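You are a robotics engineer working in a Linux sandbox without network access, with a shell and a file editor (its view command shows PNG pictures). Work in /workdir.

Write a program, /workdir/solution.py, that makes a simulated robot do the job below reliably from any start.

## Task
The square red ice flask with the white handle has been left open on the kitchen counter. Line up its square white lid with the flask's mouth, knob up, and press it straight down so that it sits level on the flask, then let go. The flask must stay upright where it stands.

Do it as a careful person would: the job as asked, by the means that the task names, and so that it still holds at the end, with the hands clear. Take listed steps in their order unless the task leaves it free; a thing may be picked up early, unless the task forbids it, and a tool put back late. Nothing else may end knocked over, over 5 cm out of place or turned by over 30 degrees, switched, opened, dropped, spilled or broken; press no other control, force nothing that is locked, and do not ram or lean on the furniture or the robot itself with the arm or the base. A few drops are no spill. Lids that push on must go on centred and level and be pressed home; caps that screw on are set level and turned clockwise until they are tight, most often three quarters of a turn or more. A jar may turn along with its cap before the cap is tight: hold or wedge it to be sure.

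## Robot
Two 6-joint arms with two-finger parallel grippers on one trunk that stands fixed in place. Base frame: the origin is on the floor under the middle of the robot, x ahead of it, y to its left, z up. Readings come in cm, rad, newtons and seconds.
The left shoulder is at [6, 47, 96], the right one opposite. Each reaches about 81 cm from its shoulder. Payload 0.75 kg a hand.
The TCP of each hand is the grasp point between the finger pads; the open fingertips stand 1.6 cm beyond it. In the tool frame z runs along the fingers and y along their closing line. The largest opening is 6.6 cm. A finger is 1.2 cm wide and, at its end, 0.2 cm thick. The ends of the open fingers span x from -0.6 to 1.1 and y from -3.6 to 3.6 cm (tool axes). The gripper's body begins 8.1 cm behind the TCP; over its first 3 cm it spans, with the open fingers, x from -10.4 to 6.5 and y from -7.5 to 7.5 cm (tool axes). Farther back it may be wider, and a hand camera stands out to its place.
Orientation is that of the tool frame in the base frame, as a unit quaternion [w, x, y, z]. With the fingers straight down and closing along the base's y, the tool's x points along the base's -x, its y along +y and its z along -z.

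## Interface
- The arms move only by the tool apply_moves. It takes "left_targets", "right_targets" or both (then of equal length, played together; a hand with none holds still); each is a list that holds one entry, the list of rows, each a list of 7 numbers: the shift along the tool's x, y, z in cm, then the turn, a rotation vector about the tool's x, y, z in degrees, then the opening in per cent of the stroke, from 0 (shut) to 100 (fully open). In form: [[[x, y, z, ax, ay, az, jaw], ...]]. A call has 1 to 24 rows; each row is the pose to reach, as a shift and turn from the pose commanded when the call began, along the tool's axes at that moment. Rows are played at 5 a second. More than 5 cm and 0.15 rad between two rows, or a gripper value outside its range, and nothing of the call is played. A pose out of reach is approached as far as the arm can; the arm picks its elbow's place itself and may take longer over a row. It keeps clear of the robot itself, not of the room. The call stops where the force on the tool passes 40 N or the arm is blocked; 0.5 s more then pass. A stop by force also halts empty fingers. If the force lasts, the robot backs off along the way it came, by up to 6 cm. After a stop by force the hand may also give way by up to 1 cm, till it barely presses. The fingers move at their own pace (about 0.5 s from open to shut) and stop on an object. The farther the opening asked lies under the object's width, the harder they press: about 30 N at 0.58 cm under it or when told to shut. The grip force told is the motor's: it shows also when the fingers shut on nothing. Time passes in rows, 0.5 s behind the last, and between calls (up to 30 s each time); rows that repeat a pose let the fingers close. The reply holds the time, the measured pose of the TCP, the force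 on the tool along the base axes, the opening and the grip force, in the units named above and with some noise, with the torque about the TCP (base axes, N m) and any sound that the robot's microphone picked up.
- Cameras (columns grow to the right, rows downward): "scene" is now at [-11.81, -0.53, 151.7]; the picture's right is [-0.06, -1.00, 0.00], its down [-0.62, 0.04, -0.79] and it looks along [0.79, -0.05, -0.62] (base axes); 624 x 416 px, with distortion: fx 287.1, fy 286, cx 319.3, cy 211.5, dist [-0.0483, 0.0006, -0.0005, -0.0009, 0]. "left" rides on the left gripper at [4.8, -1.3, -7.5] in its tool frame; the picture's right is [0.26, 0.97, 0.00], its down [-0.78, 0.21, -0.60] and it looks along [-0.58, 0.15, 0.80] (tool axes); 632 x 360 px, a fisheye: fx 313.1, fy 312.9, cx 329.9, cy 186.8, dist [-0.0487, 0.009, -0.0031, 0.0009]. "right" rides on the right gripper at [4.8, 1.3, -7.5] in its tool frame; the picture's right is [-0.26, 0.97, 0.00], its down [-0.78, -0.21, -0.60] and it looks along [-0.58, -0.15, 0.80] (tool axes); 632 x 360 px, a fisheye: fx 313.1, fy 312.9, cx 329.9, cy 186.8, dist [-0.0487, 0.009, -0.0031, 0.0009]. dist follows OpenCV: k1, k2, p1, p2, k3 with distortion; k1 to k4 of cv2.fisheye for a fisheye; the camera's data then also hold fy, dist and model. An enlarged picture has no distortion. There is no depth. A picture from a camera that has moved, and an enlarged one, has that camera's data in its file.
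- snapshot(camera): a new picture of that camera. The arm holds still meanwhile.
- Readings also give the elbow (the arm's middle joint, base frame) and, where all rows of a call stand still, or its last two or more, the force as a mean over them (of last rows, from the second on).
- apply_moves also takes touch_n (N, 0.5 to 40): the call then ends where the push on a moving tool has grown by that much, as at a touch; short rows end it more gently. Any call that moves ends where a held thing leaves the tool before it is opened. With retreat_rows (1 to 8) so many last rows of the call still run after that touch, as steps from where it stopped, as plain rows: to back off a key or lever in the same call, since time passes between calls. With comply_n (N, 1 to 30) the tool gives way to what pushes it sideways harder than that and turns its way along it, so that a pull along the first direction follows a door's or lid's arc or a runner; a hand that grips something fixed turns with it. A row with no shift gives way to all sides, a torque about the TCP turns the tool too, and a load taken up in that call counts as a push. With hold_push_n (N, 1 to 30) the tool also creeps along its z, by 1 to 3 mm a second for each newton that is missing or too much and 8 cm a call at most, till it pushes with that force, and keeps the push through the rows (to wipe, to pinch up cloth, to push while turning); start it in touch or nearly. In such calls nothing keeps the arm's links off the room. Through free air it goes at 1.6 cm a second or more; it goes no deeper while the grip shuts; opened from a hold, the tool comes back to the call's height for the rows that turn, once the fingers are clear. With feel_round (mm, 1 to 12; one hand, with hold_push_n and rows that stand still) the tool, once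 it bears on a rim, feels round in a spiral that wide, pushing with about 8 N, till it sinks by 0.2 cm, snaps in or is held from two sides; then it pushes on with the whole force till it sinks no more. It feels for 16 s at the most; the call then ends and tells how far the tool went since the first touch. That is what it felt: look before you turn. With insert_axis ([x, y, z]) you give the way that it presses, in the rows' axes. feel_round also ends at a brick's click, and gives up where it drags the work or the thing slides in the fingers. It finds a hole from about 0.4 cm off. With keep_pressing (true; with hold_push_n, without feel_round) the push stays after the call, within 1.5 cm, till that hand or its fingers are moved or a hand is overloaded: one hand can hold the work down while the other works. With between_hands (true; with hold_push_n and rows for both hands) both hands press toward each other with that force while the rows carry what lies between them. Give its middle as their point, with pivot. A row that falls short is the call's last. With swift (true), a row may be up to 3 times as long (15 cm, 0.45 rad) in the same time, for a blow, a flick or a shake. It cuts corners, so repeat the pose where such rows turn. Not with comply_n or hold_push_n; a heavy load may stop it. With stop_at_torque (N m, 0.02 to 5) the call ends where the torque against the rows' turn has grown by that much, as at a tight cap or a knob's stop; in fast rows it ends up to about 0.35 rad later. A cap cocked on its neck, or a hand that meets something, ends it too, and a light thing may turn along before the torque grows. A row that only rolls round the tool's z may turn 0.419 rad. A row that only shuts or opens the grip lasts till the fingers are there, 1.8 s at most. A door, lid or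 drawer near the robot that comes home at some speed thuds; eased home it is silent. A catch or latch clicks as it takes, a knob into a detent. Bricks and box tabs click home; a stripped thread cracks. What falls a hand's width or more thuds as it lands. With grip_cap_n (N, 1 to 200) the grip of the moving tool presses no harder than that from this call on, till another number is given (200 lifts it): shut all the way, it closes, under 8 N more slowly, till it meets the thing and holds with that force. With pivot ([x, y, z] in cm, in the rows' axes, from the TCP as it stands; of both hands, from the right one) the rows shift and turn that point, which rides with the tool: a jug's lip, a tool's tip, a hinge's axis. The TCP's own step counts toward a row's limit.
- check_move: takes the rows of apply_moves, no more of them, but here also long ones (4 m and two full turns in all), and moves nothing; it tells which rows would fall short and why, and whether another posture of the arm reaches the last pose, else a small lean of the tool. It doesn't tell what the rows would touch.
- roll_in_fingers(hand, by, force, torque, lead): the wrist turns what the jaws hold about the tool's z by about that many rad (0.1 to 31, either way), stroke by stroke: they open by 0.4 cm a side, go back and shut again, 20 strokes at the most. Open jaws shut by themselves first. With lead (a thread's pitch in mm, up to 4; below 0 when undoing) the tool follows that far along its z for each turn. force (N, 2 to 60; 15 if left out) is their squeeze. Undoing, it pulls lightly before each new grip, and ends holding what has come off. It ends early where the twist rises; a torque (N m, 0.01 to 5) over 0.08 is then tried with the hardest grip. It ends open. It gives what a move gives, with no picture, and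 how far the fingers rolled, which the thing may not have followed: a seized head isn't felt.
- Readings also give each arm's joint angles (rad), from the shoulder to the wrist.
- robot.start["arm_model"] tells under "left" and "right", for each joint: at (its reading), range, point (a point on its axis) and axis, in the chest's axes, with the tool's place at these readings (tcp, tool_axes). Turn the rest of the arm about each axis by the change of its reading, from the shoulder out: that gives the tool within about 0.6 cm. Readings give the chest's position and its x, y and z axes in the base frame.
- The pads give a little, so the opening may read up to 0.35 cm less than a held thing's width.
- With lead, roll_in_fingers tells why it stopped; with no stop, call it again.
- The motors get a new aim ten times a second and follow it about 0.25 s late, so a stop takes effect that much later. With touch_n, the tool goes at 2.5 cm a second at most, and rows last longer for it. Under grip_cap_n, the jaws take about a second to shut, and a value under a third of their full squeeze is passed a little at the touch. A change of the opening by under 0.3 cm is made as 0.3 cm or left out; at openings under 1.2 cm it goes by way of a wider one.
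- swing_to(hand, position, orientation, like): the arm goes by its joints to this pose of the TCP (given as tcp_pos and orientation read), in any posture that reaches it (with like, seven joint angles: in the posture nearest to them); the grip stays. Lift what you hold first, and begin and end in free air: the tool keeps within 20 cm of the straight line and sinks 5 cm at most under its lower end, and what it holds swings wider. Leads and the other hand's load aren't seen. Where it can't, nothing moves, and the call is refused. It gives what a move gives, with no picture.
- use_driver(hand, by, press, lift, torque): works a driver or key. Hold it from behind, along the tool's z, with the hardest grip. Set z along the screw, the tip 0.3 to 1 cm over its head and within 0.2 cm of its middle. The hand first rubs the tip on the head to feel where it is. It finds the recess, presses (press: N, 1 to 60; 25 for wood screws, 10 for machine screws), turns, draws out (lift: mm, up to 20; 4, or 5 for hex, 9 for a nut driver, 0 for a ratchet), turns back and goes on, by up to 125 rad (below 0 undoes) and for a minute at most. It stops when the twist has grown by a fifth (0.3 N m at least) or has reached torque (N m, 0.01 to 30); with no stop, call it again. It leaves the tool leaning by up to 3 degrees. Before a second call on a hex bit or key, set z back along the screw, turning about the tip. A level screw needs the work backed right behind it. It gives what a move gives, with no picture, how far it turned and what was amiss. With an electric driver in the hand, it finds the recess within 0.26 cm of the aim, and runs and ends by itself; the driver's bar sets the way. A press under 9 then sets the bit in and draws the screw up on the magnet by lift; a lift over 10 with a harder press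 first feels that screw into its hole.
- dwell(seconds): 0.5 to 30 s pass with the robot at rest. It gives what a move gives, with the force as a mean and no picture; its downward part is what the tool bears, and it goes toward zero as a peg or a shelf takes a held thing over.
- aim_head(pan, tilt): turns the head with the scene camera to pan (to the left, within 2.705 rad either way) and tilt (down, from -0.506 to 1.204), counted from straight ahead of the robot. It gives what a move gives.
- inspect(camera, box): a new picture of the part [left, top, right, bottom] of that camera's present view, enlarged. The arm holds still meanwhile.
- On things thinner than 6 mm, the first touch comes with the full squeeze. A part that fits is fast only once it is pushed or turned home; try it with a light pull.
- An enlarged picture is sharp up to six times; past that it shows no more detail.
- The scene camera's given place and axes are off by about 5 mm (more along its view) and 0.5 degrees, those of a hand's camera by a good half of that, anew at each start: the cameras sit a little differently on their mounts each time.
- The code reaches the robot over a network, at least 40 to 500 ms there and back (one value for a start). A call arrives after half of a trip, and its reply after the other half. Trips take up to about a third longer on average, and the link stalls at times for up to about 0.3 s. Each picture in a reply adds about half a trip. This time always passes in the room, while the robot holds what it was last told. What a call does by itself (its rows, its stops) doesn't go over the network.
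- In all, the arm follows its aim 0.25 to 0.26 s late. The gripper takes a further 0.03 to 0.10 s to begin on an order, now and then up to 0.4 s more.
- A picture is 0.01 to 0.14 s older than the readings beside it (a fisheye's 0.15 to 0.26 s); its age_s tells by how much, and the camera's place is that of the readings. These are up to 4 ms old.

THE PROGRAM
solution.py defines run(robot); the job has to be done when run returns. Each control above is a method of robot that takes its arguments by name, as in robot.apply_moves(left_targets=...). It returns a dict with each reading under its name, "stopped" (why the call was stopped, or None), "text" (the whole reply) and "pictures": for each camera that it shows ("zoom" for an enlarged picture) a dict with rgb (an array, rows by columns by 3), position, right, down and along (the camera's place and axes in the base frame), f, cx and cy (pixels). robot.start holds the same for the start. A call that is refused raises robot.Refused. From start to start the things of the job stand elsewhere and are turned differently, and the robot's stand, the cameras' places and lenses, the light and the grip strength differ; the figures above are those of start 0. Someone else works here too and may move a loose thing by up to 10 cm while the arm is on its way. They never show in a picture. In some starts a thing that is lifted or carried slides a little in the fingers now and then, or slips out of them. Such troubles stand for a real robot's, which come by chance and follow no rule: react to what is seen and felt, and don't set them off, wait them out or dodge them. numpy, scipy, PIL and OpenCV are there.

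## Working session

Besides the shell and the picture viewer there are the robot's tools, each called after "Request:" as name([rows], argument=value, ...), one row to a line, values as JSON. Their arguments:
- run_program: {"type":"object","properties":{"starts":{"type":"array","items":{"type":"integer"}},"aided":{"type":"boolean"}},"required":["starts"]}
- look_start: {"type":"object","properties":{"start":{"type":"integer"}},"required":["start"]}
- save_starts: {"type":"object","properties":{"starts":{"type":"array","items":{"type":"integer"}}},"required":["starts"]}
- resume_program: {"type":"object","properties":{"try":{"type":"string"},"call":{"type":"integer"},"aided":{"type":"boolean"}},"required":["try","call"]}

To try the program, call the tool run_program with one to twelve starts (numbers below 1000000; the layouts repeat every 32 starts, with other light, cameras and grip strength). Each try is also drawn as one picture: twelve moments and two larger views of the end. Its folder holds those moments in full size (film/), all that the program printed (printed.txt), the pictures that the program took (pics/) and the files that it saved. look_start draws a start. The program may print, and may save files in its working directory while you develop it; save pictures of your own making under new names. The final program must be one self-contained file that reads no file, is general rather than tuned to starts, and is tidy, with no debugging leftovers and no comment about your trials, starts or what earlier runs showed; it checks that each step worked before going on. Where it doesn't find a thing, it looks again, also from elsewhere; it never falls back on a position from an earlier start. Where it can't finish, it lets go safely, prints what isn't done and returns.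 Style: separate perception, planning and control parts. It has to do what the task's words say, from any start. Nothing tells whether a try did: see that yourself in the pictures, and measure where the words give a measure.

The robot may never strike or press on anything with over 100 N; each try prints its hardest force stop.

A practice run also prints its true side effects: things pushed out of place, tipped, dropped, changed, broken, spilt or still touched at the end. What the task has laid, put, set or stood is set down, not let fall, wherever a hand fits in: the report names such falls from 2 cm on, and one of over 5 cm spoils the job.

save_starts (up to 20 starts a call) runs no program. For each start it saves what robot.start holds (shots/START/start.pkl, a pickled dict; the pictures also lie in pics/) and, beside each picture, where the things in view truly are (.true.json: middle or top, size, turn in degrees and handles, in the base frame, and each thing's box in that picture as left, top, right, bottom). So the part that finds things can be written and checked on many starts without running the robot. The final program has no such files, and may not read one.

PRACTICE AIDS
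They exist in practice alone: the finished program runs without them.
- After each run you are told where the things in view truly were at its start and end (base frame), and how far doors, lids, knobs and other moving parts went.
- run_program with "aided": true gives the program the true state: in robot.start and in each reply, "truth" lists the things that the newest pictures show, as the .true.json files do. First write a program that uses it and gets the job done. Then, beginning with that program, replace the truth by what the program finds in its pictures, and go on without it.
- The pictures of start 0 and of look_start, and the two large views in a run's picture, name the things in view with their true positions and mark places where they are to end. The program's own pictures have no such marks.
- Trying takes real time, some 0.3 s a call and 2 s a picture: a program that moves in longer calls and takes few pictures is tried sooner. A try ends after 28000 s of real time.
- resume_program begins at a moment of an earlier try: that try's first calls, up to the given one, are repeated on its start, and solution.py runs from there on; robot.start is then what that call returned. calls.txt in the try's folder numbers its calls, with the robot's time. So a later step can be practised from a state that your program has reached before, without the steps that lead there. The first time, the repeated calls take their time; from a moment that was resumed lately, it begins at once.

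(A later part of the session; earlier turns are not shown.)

```bash
cd /workdir && wc -l src/*.py && cat build.sh
```

```text
  200 src/a_head.py
  174 src/b_see.py
   91 src/c_find.py
  213 src/d_plan.py
  159 src/e_arm.py
  230 src/f_job.py
 1067 total
#!/bin/bash
cd /workdir; cat src/*.py > solution.py; [ "$1" = dev ] && cat harness.py >> solution.py; python3 -m py_compile solution.py && wc -l solution.py
```

```bash
cd /workdir && cat src/a_head.py src/b_see.py
```

```text
"""Close the red ice flask with its white lid.

The lid is taken by its knob, lined up over the flask's mouth under the eye of the head
camera, pressed down and let go. Where no single arm reaches both things, one arm first
sets the lid down on the counter for the other.

Lengths are in cm and angles in rad, in the base frame unless said otherwise.
"""
from dataclasses import dataclass

import cv2
import numpy as np
from scipy.spatial.transform import Rotation

# ======================================================================================
# Geometry
# ======================================================================================

UP = np.array([0.0, 0.0, 1.0])
QUARTER = np.pi / 2

COUNTER_TOP = 85.0
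COUNTER_SLAB = 3.9
FLASK_HEIGHT = 15.0
FLASK_HALF = 6.8
LID_HALF = 7.1
KNOB_WIDTH = 2.65


def turn_about(axis, angle):
    """Rotation matrices about coordinate axis 0, 1 or 2, for one angle or an array of them."""
    angle = np.asarray(angle, float)
    i, j = (axis + 1) % 3, (axis + 2) % 3
    m = np.zeros(angle.shape + (3, 3))
    m[..., axis, axis] = 1.0
    m[..., i, i] = m[..., j, j] = np.cos(angle)
    m[..., j, i] = np.sin(angle)
    m[..., i, j] = -np.sin(angle)
    return m


def to_matrix(rotvec):
    return Rotation.from_rotvec(rotvec).as_matrix()


def to_rotvec(matrix):
    return Rotation.from_matrix(matrix).as_rotvec()


def within_quarter(angle):
    """The smallest turn that is the same as this one for a square thing."""
    return (angle + QUARTER / 2) % QUARTER - QUARTER / 2


@dataclass(frozen=True)
class Pose:
    """A position and axes. A thing's position is the middle of its underside."""
    p: np.ndarray
    R: np.ndarray

    @staticmethod
    def upright(p, yaw):
        return Pose(np.array(p, float), turn_about(2, yaw))

    def __matmul__(self, other):
        return Pose(self.place(other.p), self.R @ other.R)

    def place(self, points):
        return np.asarray(points) @ self.R.T + self.p

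    def inverse(self):
        return Pose(-self.p @ self.R, self.R.T)

    def shifted(self, shift):
        return Pose(self.p + shift, self.R)

    def turned(self, rotvec, pivot):
        turn = to_matrix(rotvec)
        return Pose(pivot + turn @ (self.p - pivot), turn @ self.R)

    def toward(self, other, share):
        turn = to_rotvec(self.R.T @ other.R)
        return Pose(self.p + share * (other.p - self.p), self.R @ to_matrix(share * turn))

    def distance(self, other):
        return np.linalg.norm(other.p - self.p)

    def angle(self, other):
        return np.linalg.norm(to_rotvec(self.R.T @ other.R))

    @property
    def yaw(self):
        return np.arctan2(self.R[1, 0] - self.R[0, 1], self.R[0, 0] + self.R[1, 1])

    @property
    def tilt(self):
        return np.arccos(np.clip(self.R[2, 2], -1.0, 1.0))


ORIGIN = Pose(np.zeros(3), np.eye(3))


def ring(half, z, corners, power=4):
    """A level outline: a rounded square, or with power 2 a circle."""
    angle = np.arange(corners) * 2 * np.pi / corners
    c, s = np.cos(angle), np.sin(angle)
    radius = half / (np.abs(c) ** power + np.abs(s) ** power) ** (1 / power)
    return np.stack([radius * c, radius * s, np.full(corners, z)], 1)


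def block(xs, ys, zs):
    return np.array([[x, y, z] for x in xs for y in ys for z in zs], float)


# Each shape is a list of convex parts, given by their corners.
LID_PLATE = np.vstack([ring(LID_HALF, 0.0, 24), ring(LID_HALF, 1.65, 24), ring(1.35, 2.3, 24, 2)])
LID_KNOB = np.vstack([ring(1.35, 2.3, 24, 2), ring(1.35, 4.35, 24, 2), ring(1.2, 4.5, 24, 2)])
LID_SHAPE = [LID_PLATE, LID_KNOB]
FLASK_SHAPE = [np.vstack([ring(6.2, 0.0, 28), ring(FLASK_HALF, FLASK_HEIGHT, 28)])]

# The open hand, in tool axes.
HAND_FINGERS = np.vstack([block((-0.5, 0.5), (-3.6, 3.6), (1.6,)), block((-2.8, 3.0), (-6.0, 6.0), (-5.2, -8.1))])
HAND_RAIL = block((-2.8, 2.8), (-7.5, -4.0, 4.0, 7.5), (-8.1, -11.1))
HAND_CAMERA = np.vstack([block((6.6,), (-2.3, 2.3), (-8.3,)), block((2.8, 5.7), (-2.3, 2.3), (-7.1, -9.6))])
HAND_BRACKET = block((-10.4, -2.8), (-2.6, 2.6), (-9.0, -14.5))
HAND_WRIST = block((-3.3, 3.3), (-4.2, 4.2), (-11.1, -16.0, -22.0))
HAND_SHAPE = [HAND_FINGERS, HAND_RAIL, HAND_CAMERA, HAND_BRACKET, HAND_WRIST]


@dataclass(frozen=True)
class World:
    """Where the things stand, and the x of the counter's front edge."""
    edge: float
    flask: Pose
    lid: Pose

    @property
    def seat(self):
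        """The lid's pose when it closes the flask."""
        return Pose.upright(self.flask.place(FLASK_HEIGHT * UP), self.flask.yaw)


class Kinematics:
    """One arm: waist, shoulder and elbow place the wrist, whose three joints meet in a point.

    Poses may come in arrays. The main angles are the heading, the upper arm's lean from
    upright and the forearm's bend from straight.
    """

    def __init__(self, start, hand):
        model = start["arm_model"][hand]
        shoulder, elbow, wrist = np.array(model["point"], float)[[1, 3, 5]]
        self.shoulder = shoulder + start["chest position"]
        self.upper = np.linalg.norm(elbow - shoulder)
        self.fore = np.linalg.norm(wrist - elbow)
        self.tool = np.linalg.norm(model["tcp"] - wrist)

    def wrist(self, p, R):
        return p - self.tool * R[..., 2] - self.shoulder

    def slack(self, p, R):
        """How far the wrist is short of the arm's full stretch."""
        return self.upper + self.fore - np.linalg.norm(self.wrist(p, R), axis=-1)

    def within_reach(self, tool):
        """This pose, drawn toward the shoulder if it would stretch the arm out."""
        wrist = self.wrist(tool.p, tool.R)
        return tool.shifted(wrist / np.linalg.norm(wrist) * min(self.slack(tool.p, tool.R) - 0.3, 0.0))

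    def main_angles(self, p, R):
        x, y, z = np.moveaxis(self.wrist(p, R), -1, 0)
        a, b = self.upper, self.fore
        d = np.clip(np.sqrt(x * x + y * y + z * z), 10.0, a + b - 1e-3)
        lean = np.arctan2(np.hypot(x, y), z) - np.arccos((a * a + d * d - b * b) / (2 * a * d))
        bend = np.arccos((d * d - a * a - b * b) / (2 * a * b))
        return np.stack([np.arctan2(y, x), lean, bend], -1)

    def forearm_axes(self, angles):
        """Axes whose z runs along the forearm and whose y is the elbow's axis."""
        return turn_about(2, angles[..., 0]) @ turn_about(1, angles[..., 1] + angles[..., 2])

    def elbow(self, angles):
        return self.shoulder + self.upper * (turn_about(2, angles[0]) @ turn_about(1, angles[1]))[:, 2]

    def pose(self, angles, R):
        """The tool's pose at these main angles, with these tool axes."""
        return Pose(self.elbow(angles) + self.fore * self.forearm_axes(angles)[:, 2] + self.tool * R[:, 2], R)

    def wrist_angles(self, p, R):
        """The forearm's roll and the wrist's bend."""
        fingers = np.einsum("...ji,...j->...i", self.forearm_axes(self.main_angles(p, R)), R[..., 2])
        return np.arctan2(fingers[..., 1], fingers[..., 0]), np.arccos(np.clip(fingers[..., 2], -1.0, 1.0))

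    def shape(self, tool):
        """The hand and the forearm as convex parts in the base frame."""
        angles = self.main_angles(tool.p, tool.R)
        forearm = Pose(self.elbow(angles), self.forearm_axes(angles))
        return [tool.place(part) for part in HAND_SHAPE] + [forearm.place(block((-4, 4), (-4.5, 4.5), (-4, self.fore)))]


# ======================================================================================
# Perception
# ======================================================================================

class View:
    """One picture with its camera."""

    def __init__(self, picture):
        self.rgb = picture["rgb"].astype(np.float32)
        self.height, self.width = self.rgb.shape[:2]
        self.position = np.array(picture["position"], float)
        self.axes = np.array([picture[k] for k in ("right", "down", "along")], float)
        self.focal = np.array([picture["f"], picture.get("fy", picture["f"])], float)
        self.centre = np.array([picture["cx"], picture["cy"]], float)
        self.fisheye = picture.get("model") == "fisheye"
        self.dist = np.array(picture.get("dist", np.zeros(5)), float)

    def project(self, points):
        x, y, z = np.moveaxis((np.asarray(points) - self.position) @ self.axes.T, -1, 0)
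        if self.fisheye:
            r = np.hypot(x, y) + 1e-9
            theta = np.arctan2(r, z)
            gain = theta / r * np.polyval(np.r_[self.dist[3::-1], 1.0], theta ** 2)
            a, b = x * gain, y * gain
        else:
            k1, k2, p1, p2, k3 = self.dist
            x, y = x / z, y / z
            r2 = x * x + y * y
            gain = np.polyval([k3, k2, k1, 1.0], r2)
            a = x * gain + 2 * p1 * x * y + p2 * (r2 + 2 * x * x)
            b = y * gain + 2 * p2 * x * y + p1 * (r2 + 2 * y * y)
        return np.stack([a, b], -1) * self.focal + self.centre

    def contains(self, pixels, margin=0.0):
        upper = np.array([self.width, self.height]) - 1 - margin
        return np.all((pixels >= margin) & (pixels <= upper), -1)

    def whiteness(self):
        return self.rgb.min(2)

    def redness(self):
        return self.rgb[..., 0] - self.rgb[..., 1:].max(2)


def sample(image, pixels):
    """The image's values at an array of pixel positions."""
    flat = pixels.reshape(len(pixels), -1, 2).astype(np.float32)
    values = cv2.remap(image, flat, None, cv2.INTER_LINEAR, borderMode=cv2.BORDER_REPLICATE)
    return values.reshape(pixels.shape[:-1] + image.shape[2:])


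def silhouette(part, pose, eye, spacing):
    """Points round a convex part's outline as seen from the eye, and the outline's direction there."""
    rays = pose.place(part) - eye
    ahead = rays.mean(0) / np.linalg.norm(rays.mean(0))
    side = np.cross(ahead, UP)
    side /= np.linalg.norm(side)
    flat = np.stack([rays @ side, rays @ np.cross(ahead, side)], 1) / np.maximum(rays @ ahead, 0.1)[:, None]
    corners = part[cv2.convexHull(flat.astype(np.float32), returnPoints=False)[:, 0]]
    sides = np.roll(corners, -1, 0) - corners
    lengths = np.linalg.norm(sides, axis=1)
    ends = np.cumsum(lengths)
    along = np.arange(spacing / 2, ends[-1], spacing)
    k = np.searchsorted(ends, along)
    directions = sides[k] / lengths[k, None]
    return corners[k] + directions * (along - ends[k] + lengths[k])[:, None], directions


def square(radius):
    return np.ones((2 * radius + 1,) * 2, np.uint8)


def cover(view, parts, pose, grow=0):
    """A mask of the pixels that these parts hide."""
    mask = np.zeros((view.height, view.width), np.uint8)
    for part in parts:
        points, _ = silhouette(part, pose, view.position, 0.3)
        cv2.fillPoly(mask, [np.round(view.project(pose.place(points))).astype(np.int32)], 1)
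    return cv2.dilate(mask, square(grow))


def arm_mask(view, parts):
    """A mask of the dark grey areas about where the arm's parts are expected."""
    smooth = cv2.blur(view.rgb, (3, 3))
    dark = (smooth.max(2) < 0.5 * np.percentile(smooth.min(2), 98)) & (np.ptp(smooth, axis=2) < 25)
    solid = cv2.morphologyEx(dark.astype(np.uint8), cv2.MORPH_OPEN, square(4))
    return cv2.dilate(solid & cover(view, parts, ORIGIN, 12), square(7))


def outline(view, shape, pose, hidden=None):
    """A shape's visible outline: points in its own axes, their pixels and the outward normals."""
    found = []
    for part in shape:
        points, directions = silhouette(part, pose, view.position, 0.25)
        pixels = view.project(pose.place(points))
        tangents = view.project(pose.place(points + 0.01 * directions)) - pixels
        normals = tangents[:, ::-1] * [1, -1] / (np.linalg.norm(tangents, axis=1)[:, None] + 1e-9)
        keep = view.contains(pixels, 5)
        for other in shape:
            if other is not part:
                keep &= sample(cover(view, [other], pose, 2), pixels) == 0
        if hidden is not None:
            keep &= sample(hidden, pixels) == 0
        found.append((points[keep], pixels[keep], normals[keep]))
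    return [np.concatenate(column) for column in zip(*found)]


def edge_profiles(tone, pixels, normals, reach, width):
    """How much each place along each normal looks like the end of an even, bright area."""
    steps = np.arange(-reach - width, reach + width + 1)
    across = np.linspace(-width, width, 5)
    tangents = normals[:, ::-1] * [-1, 1]
    grid = (pixels[:, None, None] + steps[:, None, None] * normals[:, None, None]
            + across[:, None] * tangents[:, None, None])
    values = sample(tone, grid)
    windows = np.lib.stride_tricks.sliding_window_view(values.mean(2), width, axis=1).mean(2)
    rough = np.lib.stride_tricks.sliding_window_view(values.std(2), width, axis=1).mean(2)
    count = 2 * reach + 1
    return windows[:, :count] - windows[:, -count:] - 2.0 * rough[:, :count]


def find_edges(tone, pixels, normals, reach, width):
    """The offset along each normal to the best edge, and that edge's strength."""
    score = edge_profiles(tone, pixels, normals, reach + 1, width)
    rows = np.arange(len(score))
    best = score[:, 1:-1].argmax(1) + 1
    before, peak, after = (score[rows, best + k] for k in (-1, 0, 1))
    is_peak = (peak >= before) & (peak >= after)
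    fraction = 0.5 * (after - before) / np.maximum(2 * peak - before - after, 1e-6)
    return best - reach - 1 + np.clip(fraction, -0.5, 0.5), np.where(is_peak, peak, 0.0)


@dataclass(frozen=True)
class Fit:
    """A pose found in a picture, and the share of the outline that lies on an edge there."""
    pose: Pose
    support: float


def fit_shape(view, tone, shape, prior, spread, reaches, pivot=None, hidden=None):
    """Move a shape till its outline lies on the picture's edges.

    The pose may stray from the prior by about `spread`: three shifts, then three turns about
    the pivot. `reaches` tells, round by round, how many pixels away edges are sought.
    """
    pivot = prior.p if pivot is None else pivot
    spread = np.asarray(spread, float)

    def posed(x):
        return prior.turned(x[3:] * spread[3:], pivot).shifted(x[:3] * spread[:3])

    x = np.zeros(6)
    support = 0.0
    for reach in reaches:
        points, pixels, normals = outline(view, shape, posed(x), hidden)
        if len(points) < 15:
            return Fit(prior, 0.0)
        offsets, strength = find_edges(tone, pixels, normals, reach, 2 if reach < 5 else 4)
        edges = pixels + offsets[:, None] * normals
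        trust = np.clip((strength - 4.0) / 20.0, 0.0, 1.0)

        def misses(x):
            return np.sum((view.project(posed(x).place(points)) - edges) * normals, 1)

        slopes = np.stack([misses(x + 1e-3 * e) - misses(x) for e in np.eye(6)], 1) / 1e-3
        for scale in np.geomspace(reach, max(reach / 5, 0.6), 5):
            miss = misses(x)
            weight = trust / (1 + (miss / scale) ** 2) ** 2 / (2 * scale) ** 2
            normal_matrix = slopes.T @ (slopes * weight[:, None]) + np.eye(6)
            x = x - np.linalg.solve(normal_matrix, slopes.T @ (weight * miss) + x)
        support = float(np.mean((np.abs(misses(x)) < 1.2) & (trust > 0.2)))
    return Fit(posed(x), support)
```

```bash
cd /workdir && cat src/c_find.py src/d_plan.py
```

```text
def find_counter_edge(view):
    """The x where the stone slab begins above the red cabinets, or None."""
    x, y = np.meshgrid(np.arange(35.0, 75.0, 0.1), np.arange(-45.0, 45.0, 1.0), indexing="ij")
    pixels = view.project(np.stack([x, y, np.full_like(x, COUNTER_TOP - COUNTER_SLAB)], -1))
    profile = np.median(sample(view.whiteness() - view.redness(), pixels), 1)
    means = np.convolve(profile, np.ones(20) / 20, "valid")
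    rise = means[20:] - means[:-20]
    return float(x[rise.argmax() + 20, 0]) if rise.max() > 15 else None


def guess_flasks(view, edge):
    """Rough places of large, strongly red things that stand on the counter, likeliest first."""
    x, y = np.meshgrid(np.arange(edge, edge + 60.0, 0.5), np.arange(-70.0, 70.0, 0.5), indexing="ij")
    pixels = view.project(np.stack([x, y, np.full_like(x, COUNTER_TOP)], -1))
    red = (view.redness() > 0.5 * view.rgb[..., 0] + 5).astype(np.float32)
    mask = ((sample(red, pixels) > 0.5) & view.contains(pixels)).astype(np.uint8)
    mask = cv2.morphologyEx(mask, cv2.MORPH_OPEN, np.ones((3, 3), np.uint8))
    mask = cv2.morphologyEx(mask, cv2.MORPH_CLOSE, np.ones((11, 11), np.uint8))     # across the handle
    count, labels, stats, _ = cv2.connectedComponentsWithStats(mask)
    guesses = []
    for k in sorted(range(1, count), key=lambda k: -stats[k, cv2.CC_STAT_AREA])[:2]:
        if stats[k, cv2.CC_STAT_AREA] > 200:
            points = np.stack([x[labels == k], y[labels == k]], 1)
            away = points.mean(0) - view.position[:2]
            away /= np.linalg.norm(away)
            aside = np.array([-away[1], away[0]])
            depth = points @ away
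            middle = depth.min() + 0.97 * FLASK_HALF
            foot = points[depth < middle + 2.0] @ aside
            guesses.append(np.r_[middle * away + 0.5 * (foot.min() + foot.max()) * aside, COUNTER_TOP])
    return guesses


def guess_lids(view, edge, level):
    """Rough places of even, white patches of the lid's size at this level, likeliest first."""
    x, y = np.meshgrid(np.arange(edge - 12.0, edge + 42.0, 0.5), np.arange(-75.0, 75.0, 0.5), indexing="ij")
    pixels = view.project(np.stack([x, y, np.full_like(x, level + 1.3)], -1))
    white = sample(view.whiteness(), pixels) * view.contains(pixels)
    radius = np.hypot(*np.mgrid[-11:11.1:0.5, -11:11.1:0.5])

    def mean_over(image, area):
        return cv2.filter2D(image, -1, area.astype(np.float32) / area.sum())

    inside = mean_over(white, radius < 6.0)
    uneven = np.sqrt(np.maximum(mean_over(white ** 2, radius < 6.0) - inside ** 2, 0.0))
    score = inside - uneven - mean_over(white, (radius > 9.0) & (radius < 11.0))
    score[(x < edge - 2.0) | (x > edge + 32.0)] = 0.0
    guesses = []
    while len(guesses) < 3 and score.max() > 10:
        best = np.unravel_index(score.argmax(), score.shape)
        guesses.append(np.array([x[best], y[best], level]))
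        score[np.hypot(x - x[best], y - y[best]) < 10.0] = 0.0
    return guesses


# How far a fit may stray from where a thing is expected: along x, y, z, then about them.
STANDING = (2.0, 2.0, 1.0, 0.01, 0.01, 0.3)
SLIDING = (2.0, 2.0, 0.03, 0.002, 0.002, 0.3)
RESTING_ANYWHERE = (2.0, 2.0, 0.06, 0.02, 0.02, 0.3)
RESTING = (0.6, 0.6, 0.06, 0.02, 0.02, 0.1)
HELD = (1.0, 1.0, 0.6, 0.06, 0.06, 0.12)
FROM_THE_HAND = (1.0, 1.0, 1.0, 0.07, 0.07, 0.07)

WIDE_SEARCH = (40, 30, 20, 10, 5, 3, 3)
NARROW_SEARCH = (10, 5, 3, 3)
SURE = 0.6              # the support from which a fit is believed


def best_fit(view, tone, shape, priors, spread, searches=(WIDE_SEARCH,), pivot=None, hidden=None):
    fits = [fit_shape(view, tone, shape, prior, spread, search, pivot, hidden) for prior in priors for search in searches]
    return max(fits, key=lambda fit: fit.support)


def any_way_round(pose):
    """A square thing's pose, turned in steps through a quarter turn."""
    return [pose.turned(yaw * UP, pose.p) for yaw in np.arange(4) * QUARTER / 4]


def fit_flask(view, priors, spread, hidden=None):
    return best_fit(view, view.redness(), FLASK_SHAPE, priors, spread, (WIDE_SEARCH, NARROW_SEARCH), hidden=hidden)


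def fit_lid(view, priors, spread, pivot=None, hidden=None):
    return best_fit(view, view.whiteness(), LID_SHAPE, priors, spread, (WIDE_SEARCH, NARROW_SEARCH), pivot, hidden)


def misfit(lid, goal):
    """How far a lid is from its goal: sideways, in its turn, and in its tilt."""
    return np.linalg.norm((lid.p - goal.p)[:2]), abs(within_quarter(lid.yaw - goal.yaw)), lid.tilt


# ======================================================================================
# Planning
# ======================================================================================
# A way is a list of stations. A station is a lid's place with the heading and pitch of the
# hand that would hold its knob there. Each entry may be an array, with one entry an option.

GRIP_HEIGHT = 3.4       # where the fingers' middle line crosses the knob, above the lid's underside
GRIP_LEAD = 0.3         # how far beyond the TCP it does so
LIFT = 3.0              # the gap under a carried lid
HIGH_ROAD = COUNTER_TOP + FLASK_HEIGHT + 3.0
PITCHES = np.radians([25, 28, 31, 35, 40, 45, 50])
LOOKING_PITCH = np.radians(45)
MOST_TIP = np.radians(20)
RELAY_COST = 4.0
HOPELESS = 1e3

HAND_POINTS = np.vstack(HAND_SHAPE)
LID_POINTS = ring(LID_HALF, 0.0, 16)


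def tool_at(lid_p, heading, pitch):
    """The tool's position and axes at a station. The hand's camera is below the fingers."""
    R = turn_about(2, heading) @ turn_about(1, QUARTER + np.asarray(pitch))
    return lid_p + GRIP_HEIGHT * UP - GRIP_LEAD * R[..., 2], R


def station_of(tool):
    x, y, z = fingers = tool.R[:, 2]
    return tool.p - GRIP_HEIGHT * UP + GRIP_LEAD * fingers, np.arctan2(y, x), np.arcsin(-z)


def eased(arm, lid_p, heading, pitch, flattest):
    """This station, with a flatter pitch where the arm would be nearly stretched out."""
    for _ in range(7):
        tight = arm.slack(*tool_at(lid_p, heading, pitch)) < 4.0
        pitch = np.where(tight, np.maximum(pitch - 0.05, flattest), pitch)
    return lid_p, heading, pitch


def way_in(arm, lid_p, heading, pitch):
    """An empty hand's way to the knob: high up, a look from afar, a close look, and there."""
    ahead = turn_about(2, heading)[..., 0]
    far = lid_p - 7.0 * ahead + 6.0 * UP
    high = far - 6.0 * ahead + np.maximum(HIGH_ROAD - far[..., 2:], 2.0) * UP
    steep = np.maximum(pitch, LOOKING_PITCH)
    return [eased(arm, high, heading, steep, pitch), eased(arm, far, heading, steep, pitch),
            (lid_p - 2.0 * ahead + 2.2 * UP, heading, pitch), (lid_p, heading, pitch)]


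def way_over(arm, world, start, goal, heading, pitch, turn, lift):
    """The lid's way: lifted, half way or risen beside the flask, over the goal, and there."""
    lifted, over = start + lift * UP, goal + LIFT * UP
    out = (start - world.flask.p) * [1, 1, 0]
    beside = start - out * np.maximum(1.0 - 19.0 / (np.linalg.norm(out, axis=-1, keepdims=True) + 1e-6), 0.0)
    beside[..., 2] = np.maximum(over[..., 2], lifted[..., 2])
    middle = np.where(over[..., 2:] > world.seat.p[2], beside, 0.5 * (lifted + over))
    first, second = (np.linalg.norm((middle - end)[..., :2], axis=-1) for end in (lifted, over))
    return [(lifted, heading, pitch),
            eased(arm, middle, heading + turn * first / (first + second + 1e-6), pitch, pitch - MOST_TIP),
            (over, heading + turn, pitch), (goal, heading + turn, pitch)]


def along(way):
    """Tool positions and axes at and between a way's stations (axes: option, step)."""
    count = len(way)
    blend = np.stack([np.interp(np.arange(3 * count - 2) / 3, np.arange(count), row) for row in np.eye(count)], 1)
    places, headings, pitches = (np.stack(column, 1) for column in zip(*way))
    return tool_at(blend @ places, headings @ blend.T, pitches @ blend.T)


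def placed(points, p, R):
    return points @ np.swapaxes(R, -1, -2) + p[..., None, :]


def flask_distance(flask, points):
    """How far points are from the flask, with room for its handle on any side."""
    local = (points - flask.p) @ flask.R
    x, y, z = np.abs(local[..., 0]), np.abs(local[..., 1]), local[..., 2]

    def prism(half, corner, low, high):
        aside = np.hypot(np.maximum(x - half + corner, 0), np.maximum(y - half + corner, 0)) - corner
        return np.hypot(np.maximum(aside, 0), np.maximum(np.maximum(low - z, z - high), 0))

    return np.minimum(prism(FLASK_HALF, 3.7, 0.0, FLASK_HEIGHT), prism(8.0, 4.3, 8.5, 13.0))


def penalty(value, fine, limit):
    """0 while the value is on the good side of `fine`, rising to 4 at the limit, hopeless beyond."""
    excess = np.maximum((value - fine) / (limit - fine), 0.0)
    return 4.0 * excess ** 2 + HOPELESS * (excess > 1.0)


def posture_cost(arm, world, p, R):
    """The cost of tool poses (axes: option, step): stretch, wrist singularity, flask and counter."""
    roll, bend = arm.wrist_angles(p, R)
    camera = placed(HAND_CAMERA, p, R)
    headroom = np.maximum(camera[..., 2] - COUNTER_TOP, world.edge - 1.0 - camera[..., 0])
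    return (2.0 * penalty(arm.slack(p, R).min(1), 5.5, 0.6)
            + penalty(bend.min(1), 0.35, 0.08) + penalty(bend.max(1), 1.5, 1.9)
            + penalty(np.abs(roll).max(1), 1.5, 2.4)
            + 2.0 * penalty(flask_distance(world.flask, placed(HAND_POINTS, p, R)).min((1, 2)), 3.0, 0.7)
            + 2.0 * penalty(headroom.min((1, 2)), 2.5, 0.6))


def carry_cost(arm, world, start, yaw, goal, heading, pitch, turn, holding):
    """The cost of taking, carrying and leaving the lid, for each option."""
    carried = along(way_over(arm, world, start, goal, heading, pitch, turn, 0.0 if holding else LIFT)[:-1])
    ways = [carried, along(way_in(arm, goal, heading + turn, pitch))]
    if not holding:
        ways.append(along(way_in(arm, start, heading, pitch)))
    p, R = (np.concatenate(column, 1) for column in zip(*ways))

    grip_p, grip_R = tool_at(start, heading, pitch)
    rim_in_tool = (placed(LID_POINTS, start, turn_about(2, yaw)) - grip_p[:, None]) @ grip_R
    gaps = flask_distance(world.flask, placed(rim_in_tool[:, None], *carried)).min(2)
    return (posture_cost(arm, world, p, R)
            + 2.0 * penalty(gaps.min(1), np.minimum(2.5, gaps[:, 0]), np.minimum(0.7, gaps[:, 0] - 0.5))
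            + penalty(np.maximum(np.abs(heading), np.abs(heading + turn)), 1.05, 1.5)
            + ((pitch - np.radians(38)) / 0.4) ** 2 + 0.5 * turn ** 2)


def combinations(*values):
    """Every combination of the values' entries, as one array each."""
    picks = np.meshgrid(*[np.arange(len(v)) for v in values], indexing="ij")
    return [np.asarray(v)[pick.ravel()] for v, pick in zip(values, picks)]


@dataclass(frozen=True)
class Carry:
    """One hand takes the lid from this heading and pitch, turns it and sets it down at the goal."""
    hand: str
    heading: float
    pitch: float
    turn: float
    goal: Pose
    closes: bool
    cost: float


def heading_to(arm, place):
    return np.arctan2(place[1] - arm.shoulder[1], place[0] - arm.shoulder[0])


def in_range(arm, places):
    return np.linalg.norm(places - arm.shoulder, axis=-1) < arm.upper + arm.fore + arm.tool - 1.0


def best_carry(arms, world, goal, grip):
    """The cheapest way to bring the lid to the goal. `grip` is the hand, heading and pitch that hold it."""
    lid, best = world.lid, None
    for hand, arm in arms.items():
        if (grip and hand != grip[0]) or not in_range(arm, np.array([goal.p, lid.p])).all():
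            continue
        headings = grip[1:2] if grip else heading_to(arm, lid.p) + np.radians(np.arange(-70, 71, 4))
        turns = within_quarter(goal.yaw - lid.yaw) + QUARTER * np.array([-1, 0, 1])
        start, yaw, end, heading, pitch, turn = combinations(
            [lid.p], [lid.yaw], [goal.p], headings, grip[2:] if grip else PITCHES, turns)
        cost = carry_cost(arm, world, start, yaw, end, heading, pitch, turn, bool(grip))
        k = cost.argmin()
        if cost[k] < (best.cost if best else HOPELESS):
            closes = goal.distance(world.seat) < 0.1
            best = Carry(hand, heading[k], pitch[k], turn[k], Pose.upright(goal.p, lid.yaw + turn[k]), closes, cost[k])
    return best


def counter_spots(world):
    """Places along the counter's front where the lid lies clear of the flask, and the cost of their risk."""
    inset, y = combinations([3.0, 4.0, 5.5, 7.0, 9.0], np.arange(-40.0, 40.0, 1.5))
    places = np.stack([world.edge + inset, y, np.full_like(y, world.flask.p[2])], 1)
    free = flask_distance(world.flask, places) > LID_HALF + 1.0
    return places[free], 2.0 * penalty(inset[free], 6.5, 2.9)


def rim_spots(arms, world):
    """Places where the lid rests on the rim, a little toward either arm, and the cost of their risk."""
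    shift, heading = combinations([2.5, 3.5, 4.5], [heading_to(arm, world.seat.p) for arm in arms.values()])
    return world.seat.p - shift[:, None] * turn_about(2, heading)[..., 0], 1.0 + penalty(shift, 2.0, 4.6)


def relay_spots(arms, world):
    """Poses that both arms reach and from which one can close the flask, with that cost, cheapest first."""
    spots = []
    for place, risk in zip(*map(np.concatenate, zip(counter_spots(world), rim_spots(arms, world)))):
        if not all(in_range(arm, place) for arm in arms.values()):
            continue
        for arm in (arm for arm in arms.values() if in_range(arm, world.seat.p)):
            start, end, heading, last, pitch = combinations(
                [place], [world.seat.p], heading_to(arm, place) + np.radians(np.arange(-30, 21, 10)),
                heading_to(arm, world.seat.p) + np.radians([-20, -10, 0, 10, 20]), PITCHES[:5])
            yaw = world.flask.yaw - (last - heading)
            cost = risk + carry_cost(arm, world, start, yaw, end, heading, pitch, last - heading, False)
            if place[2] < world.seat.p[2] - 2.0:
                rims = placed(LID_POINTS, start + 10.0 * UP, turn_about(2, yaw))
                cost += 2.0 * penalty(flask_distance(world.flask, rims).min(1), 2.5, 0.7)
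            if cost.min() < HOPELESS:
                spots.append((cost.min(), Pose.upright(place, yaw[cost.argmin()])))
    return sorted(spots, key=lambda spot: spot[0])


def plan_carry(arms, world, grip=None):
    """The next carry: onto the flask, or to a spot from where that is much easier. None if there is none."""
    best = best_carry(arms, world, world.seat, grip)
    total = best.cost if best else HOPELESS
    if not best or (total > RELAY_COST and world.lid.p[2] < world.seat.p[2] - 2.0):
        for cost, spot in relay_spots(arms, world)[:20]:
            if cost + RELAY_COST >= total:
                break
            carry = best_carry(arms, world, spot, grip)
            if carry and carry.cost + cost + RELAY_COST < total:
                best, total = carry, carry.cost + cost + RELAY_COST
    return best
```

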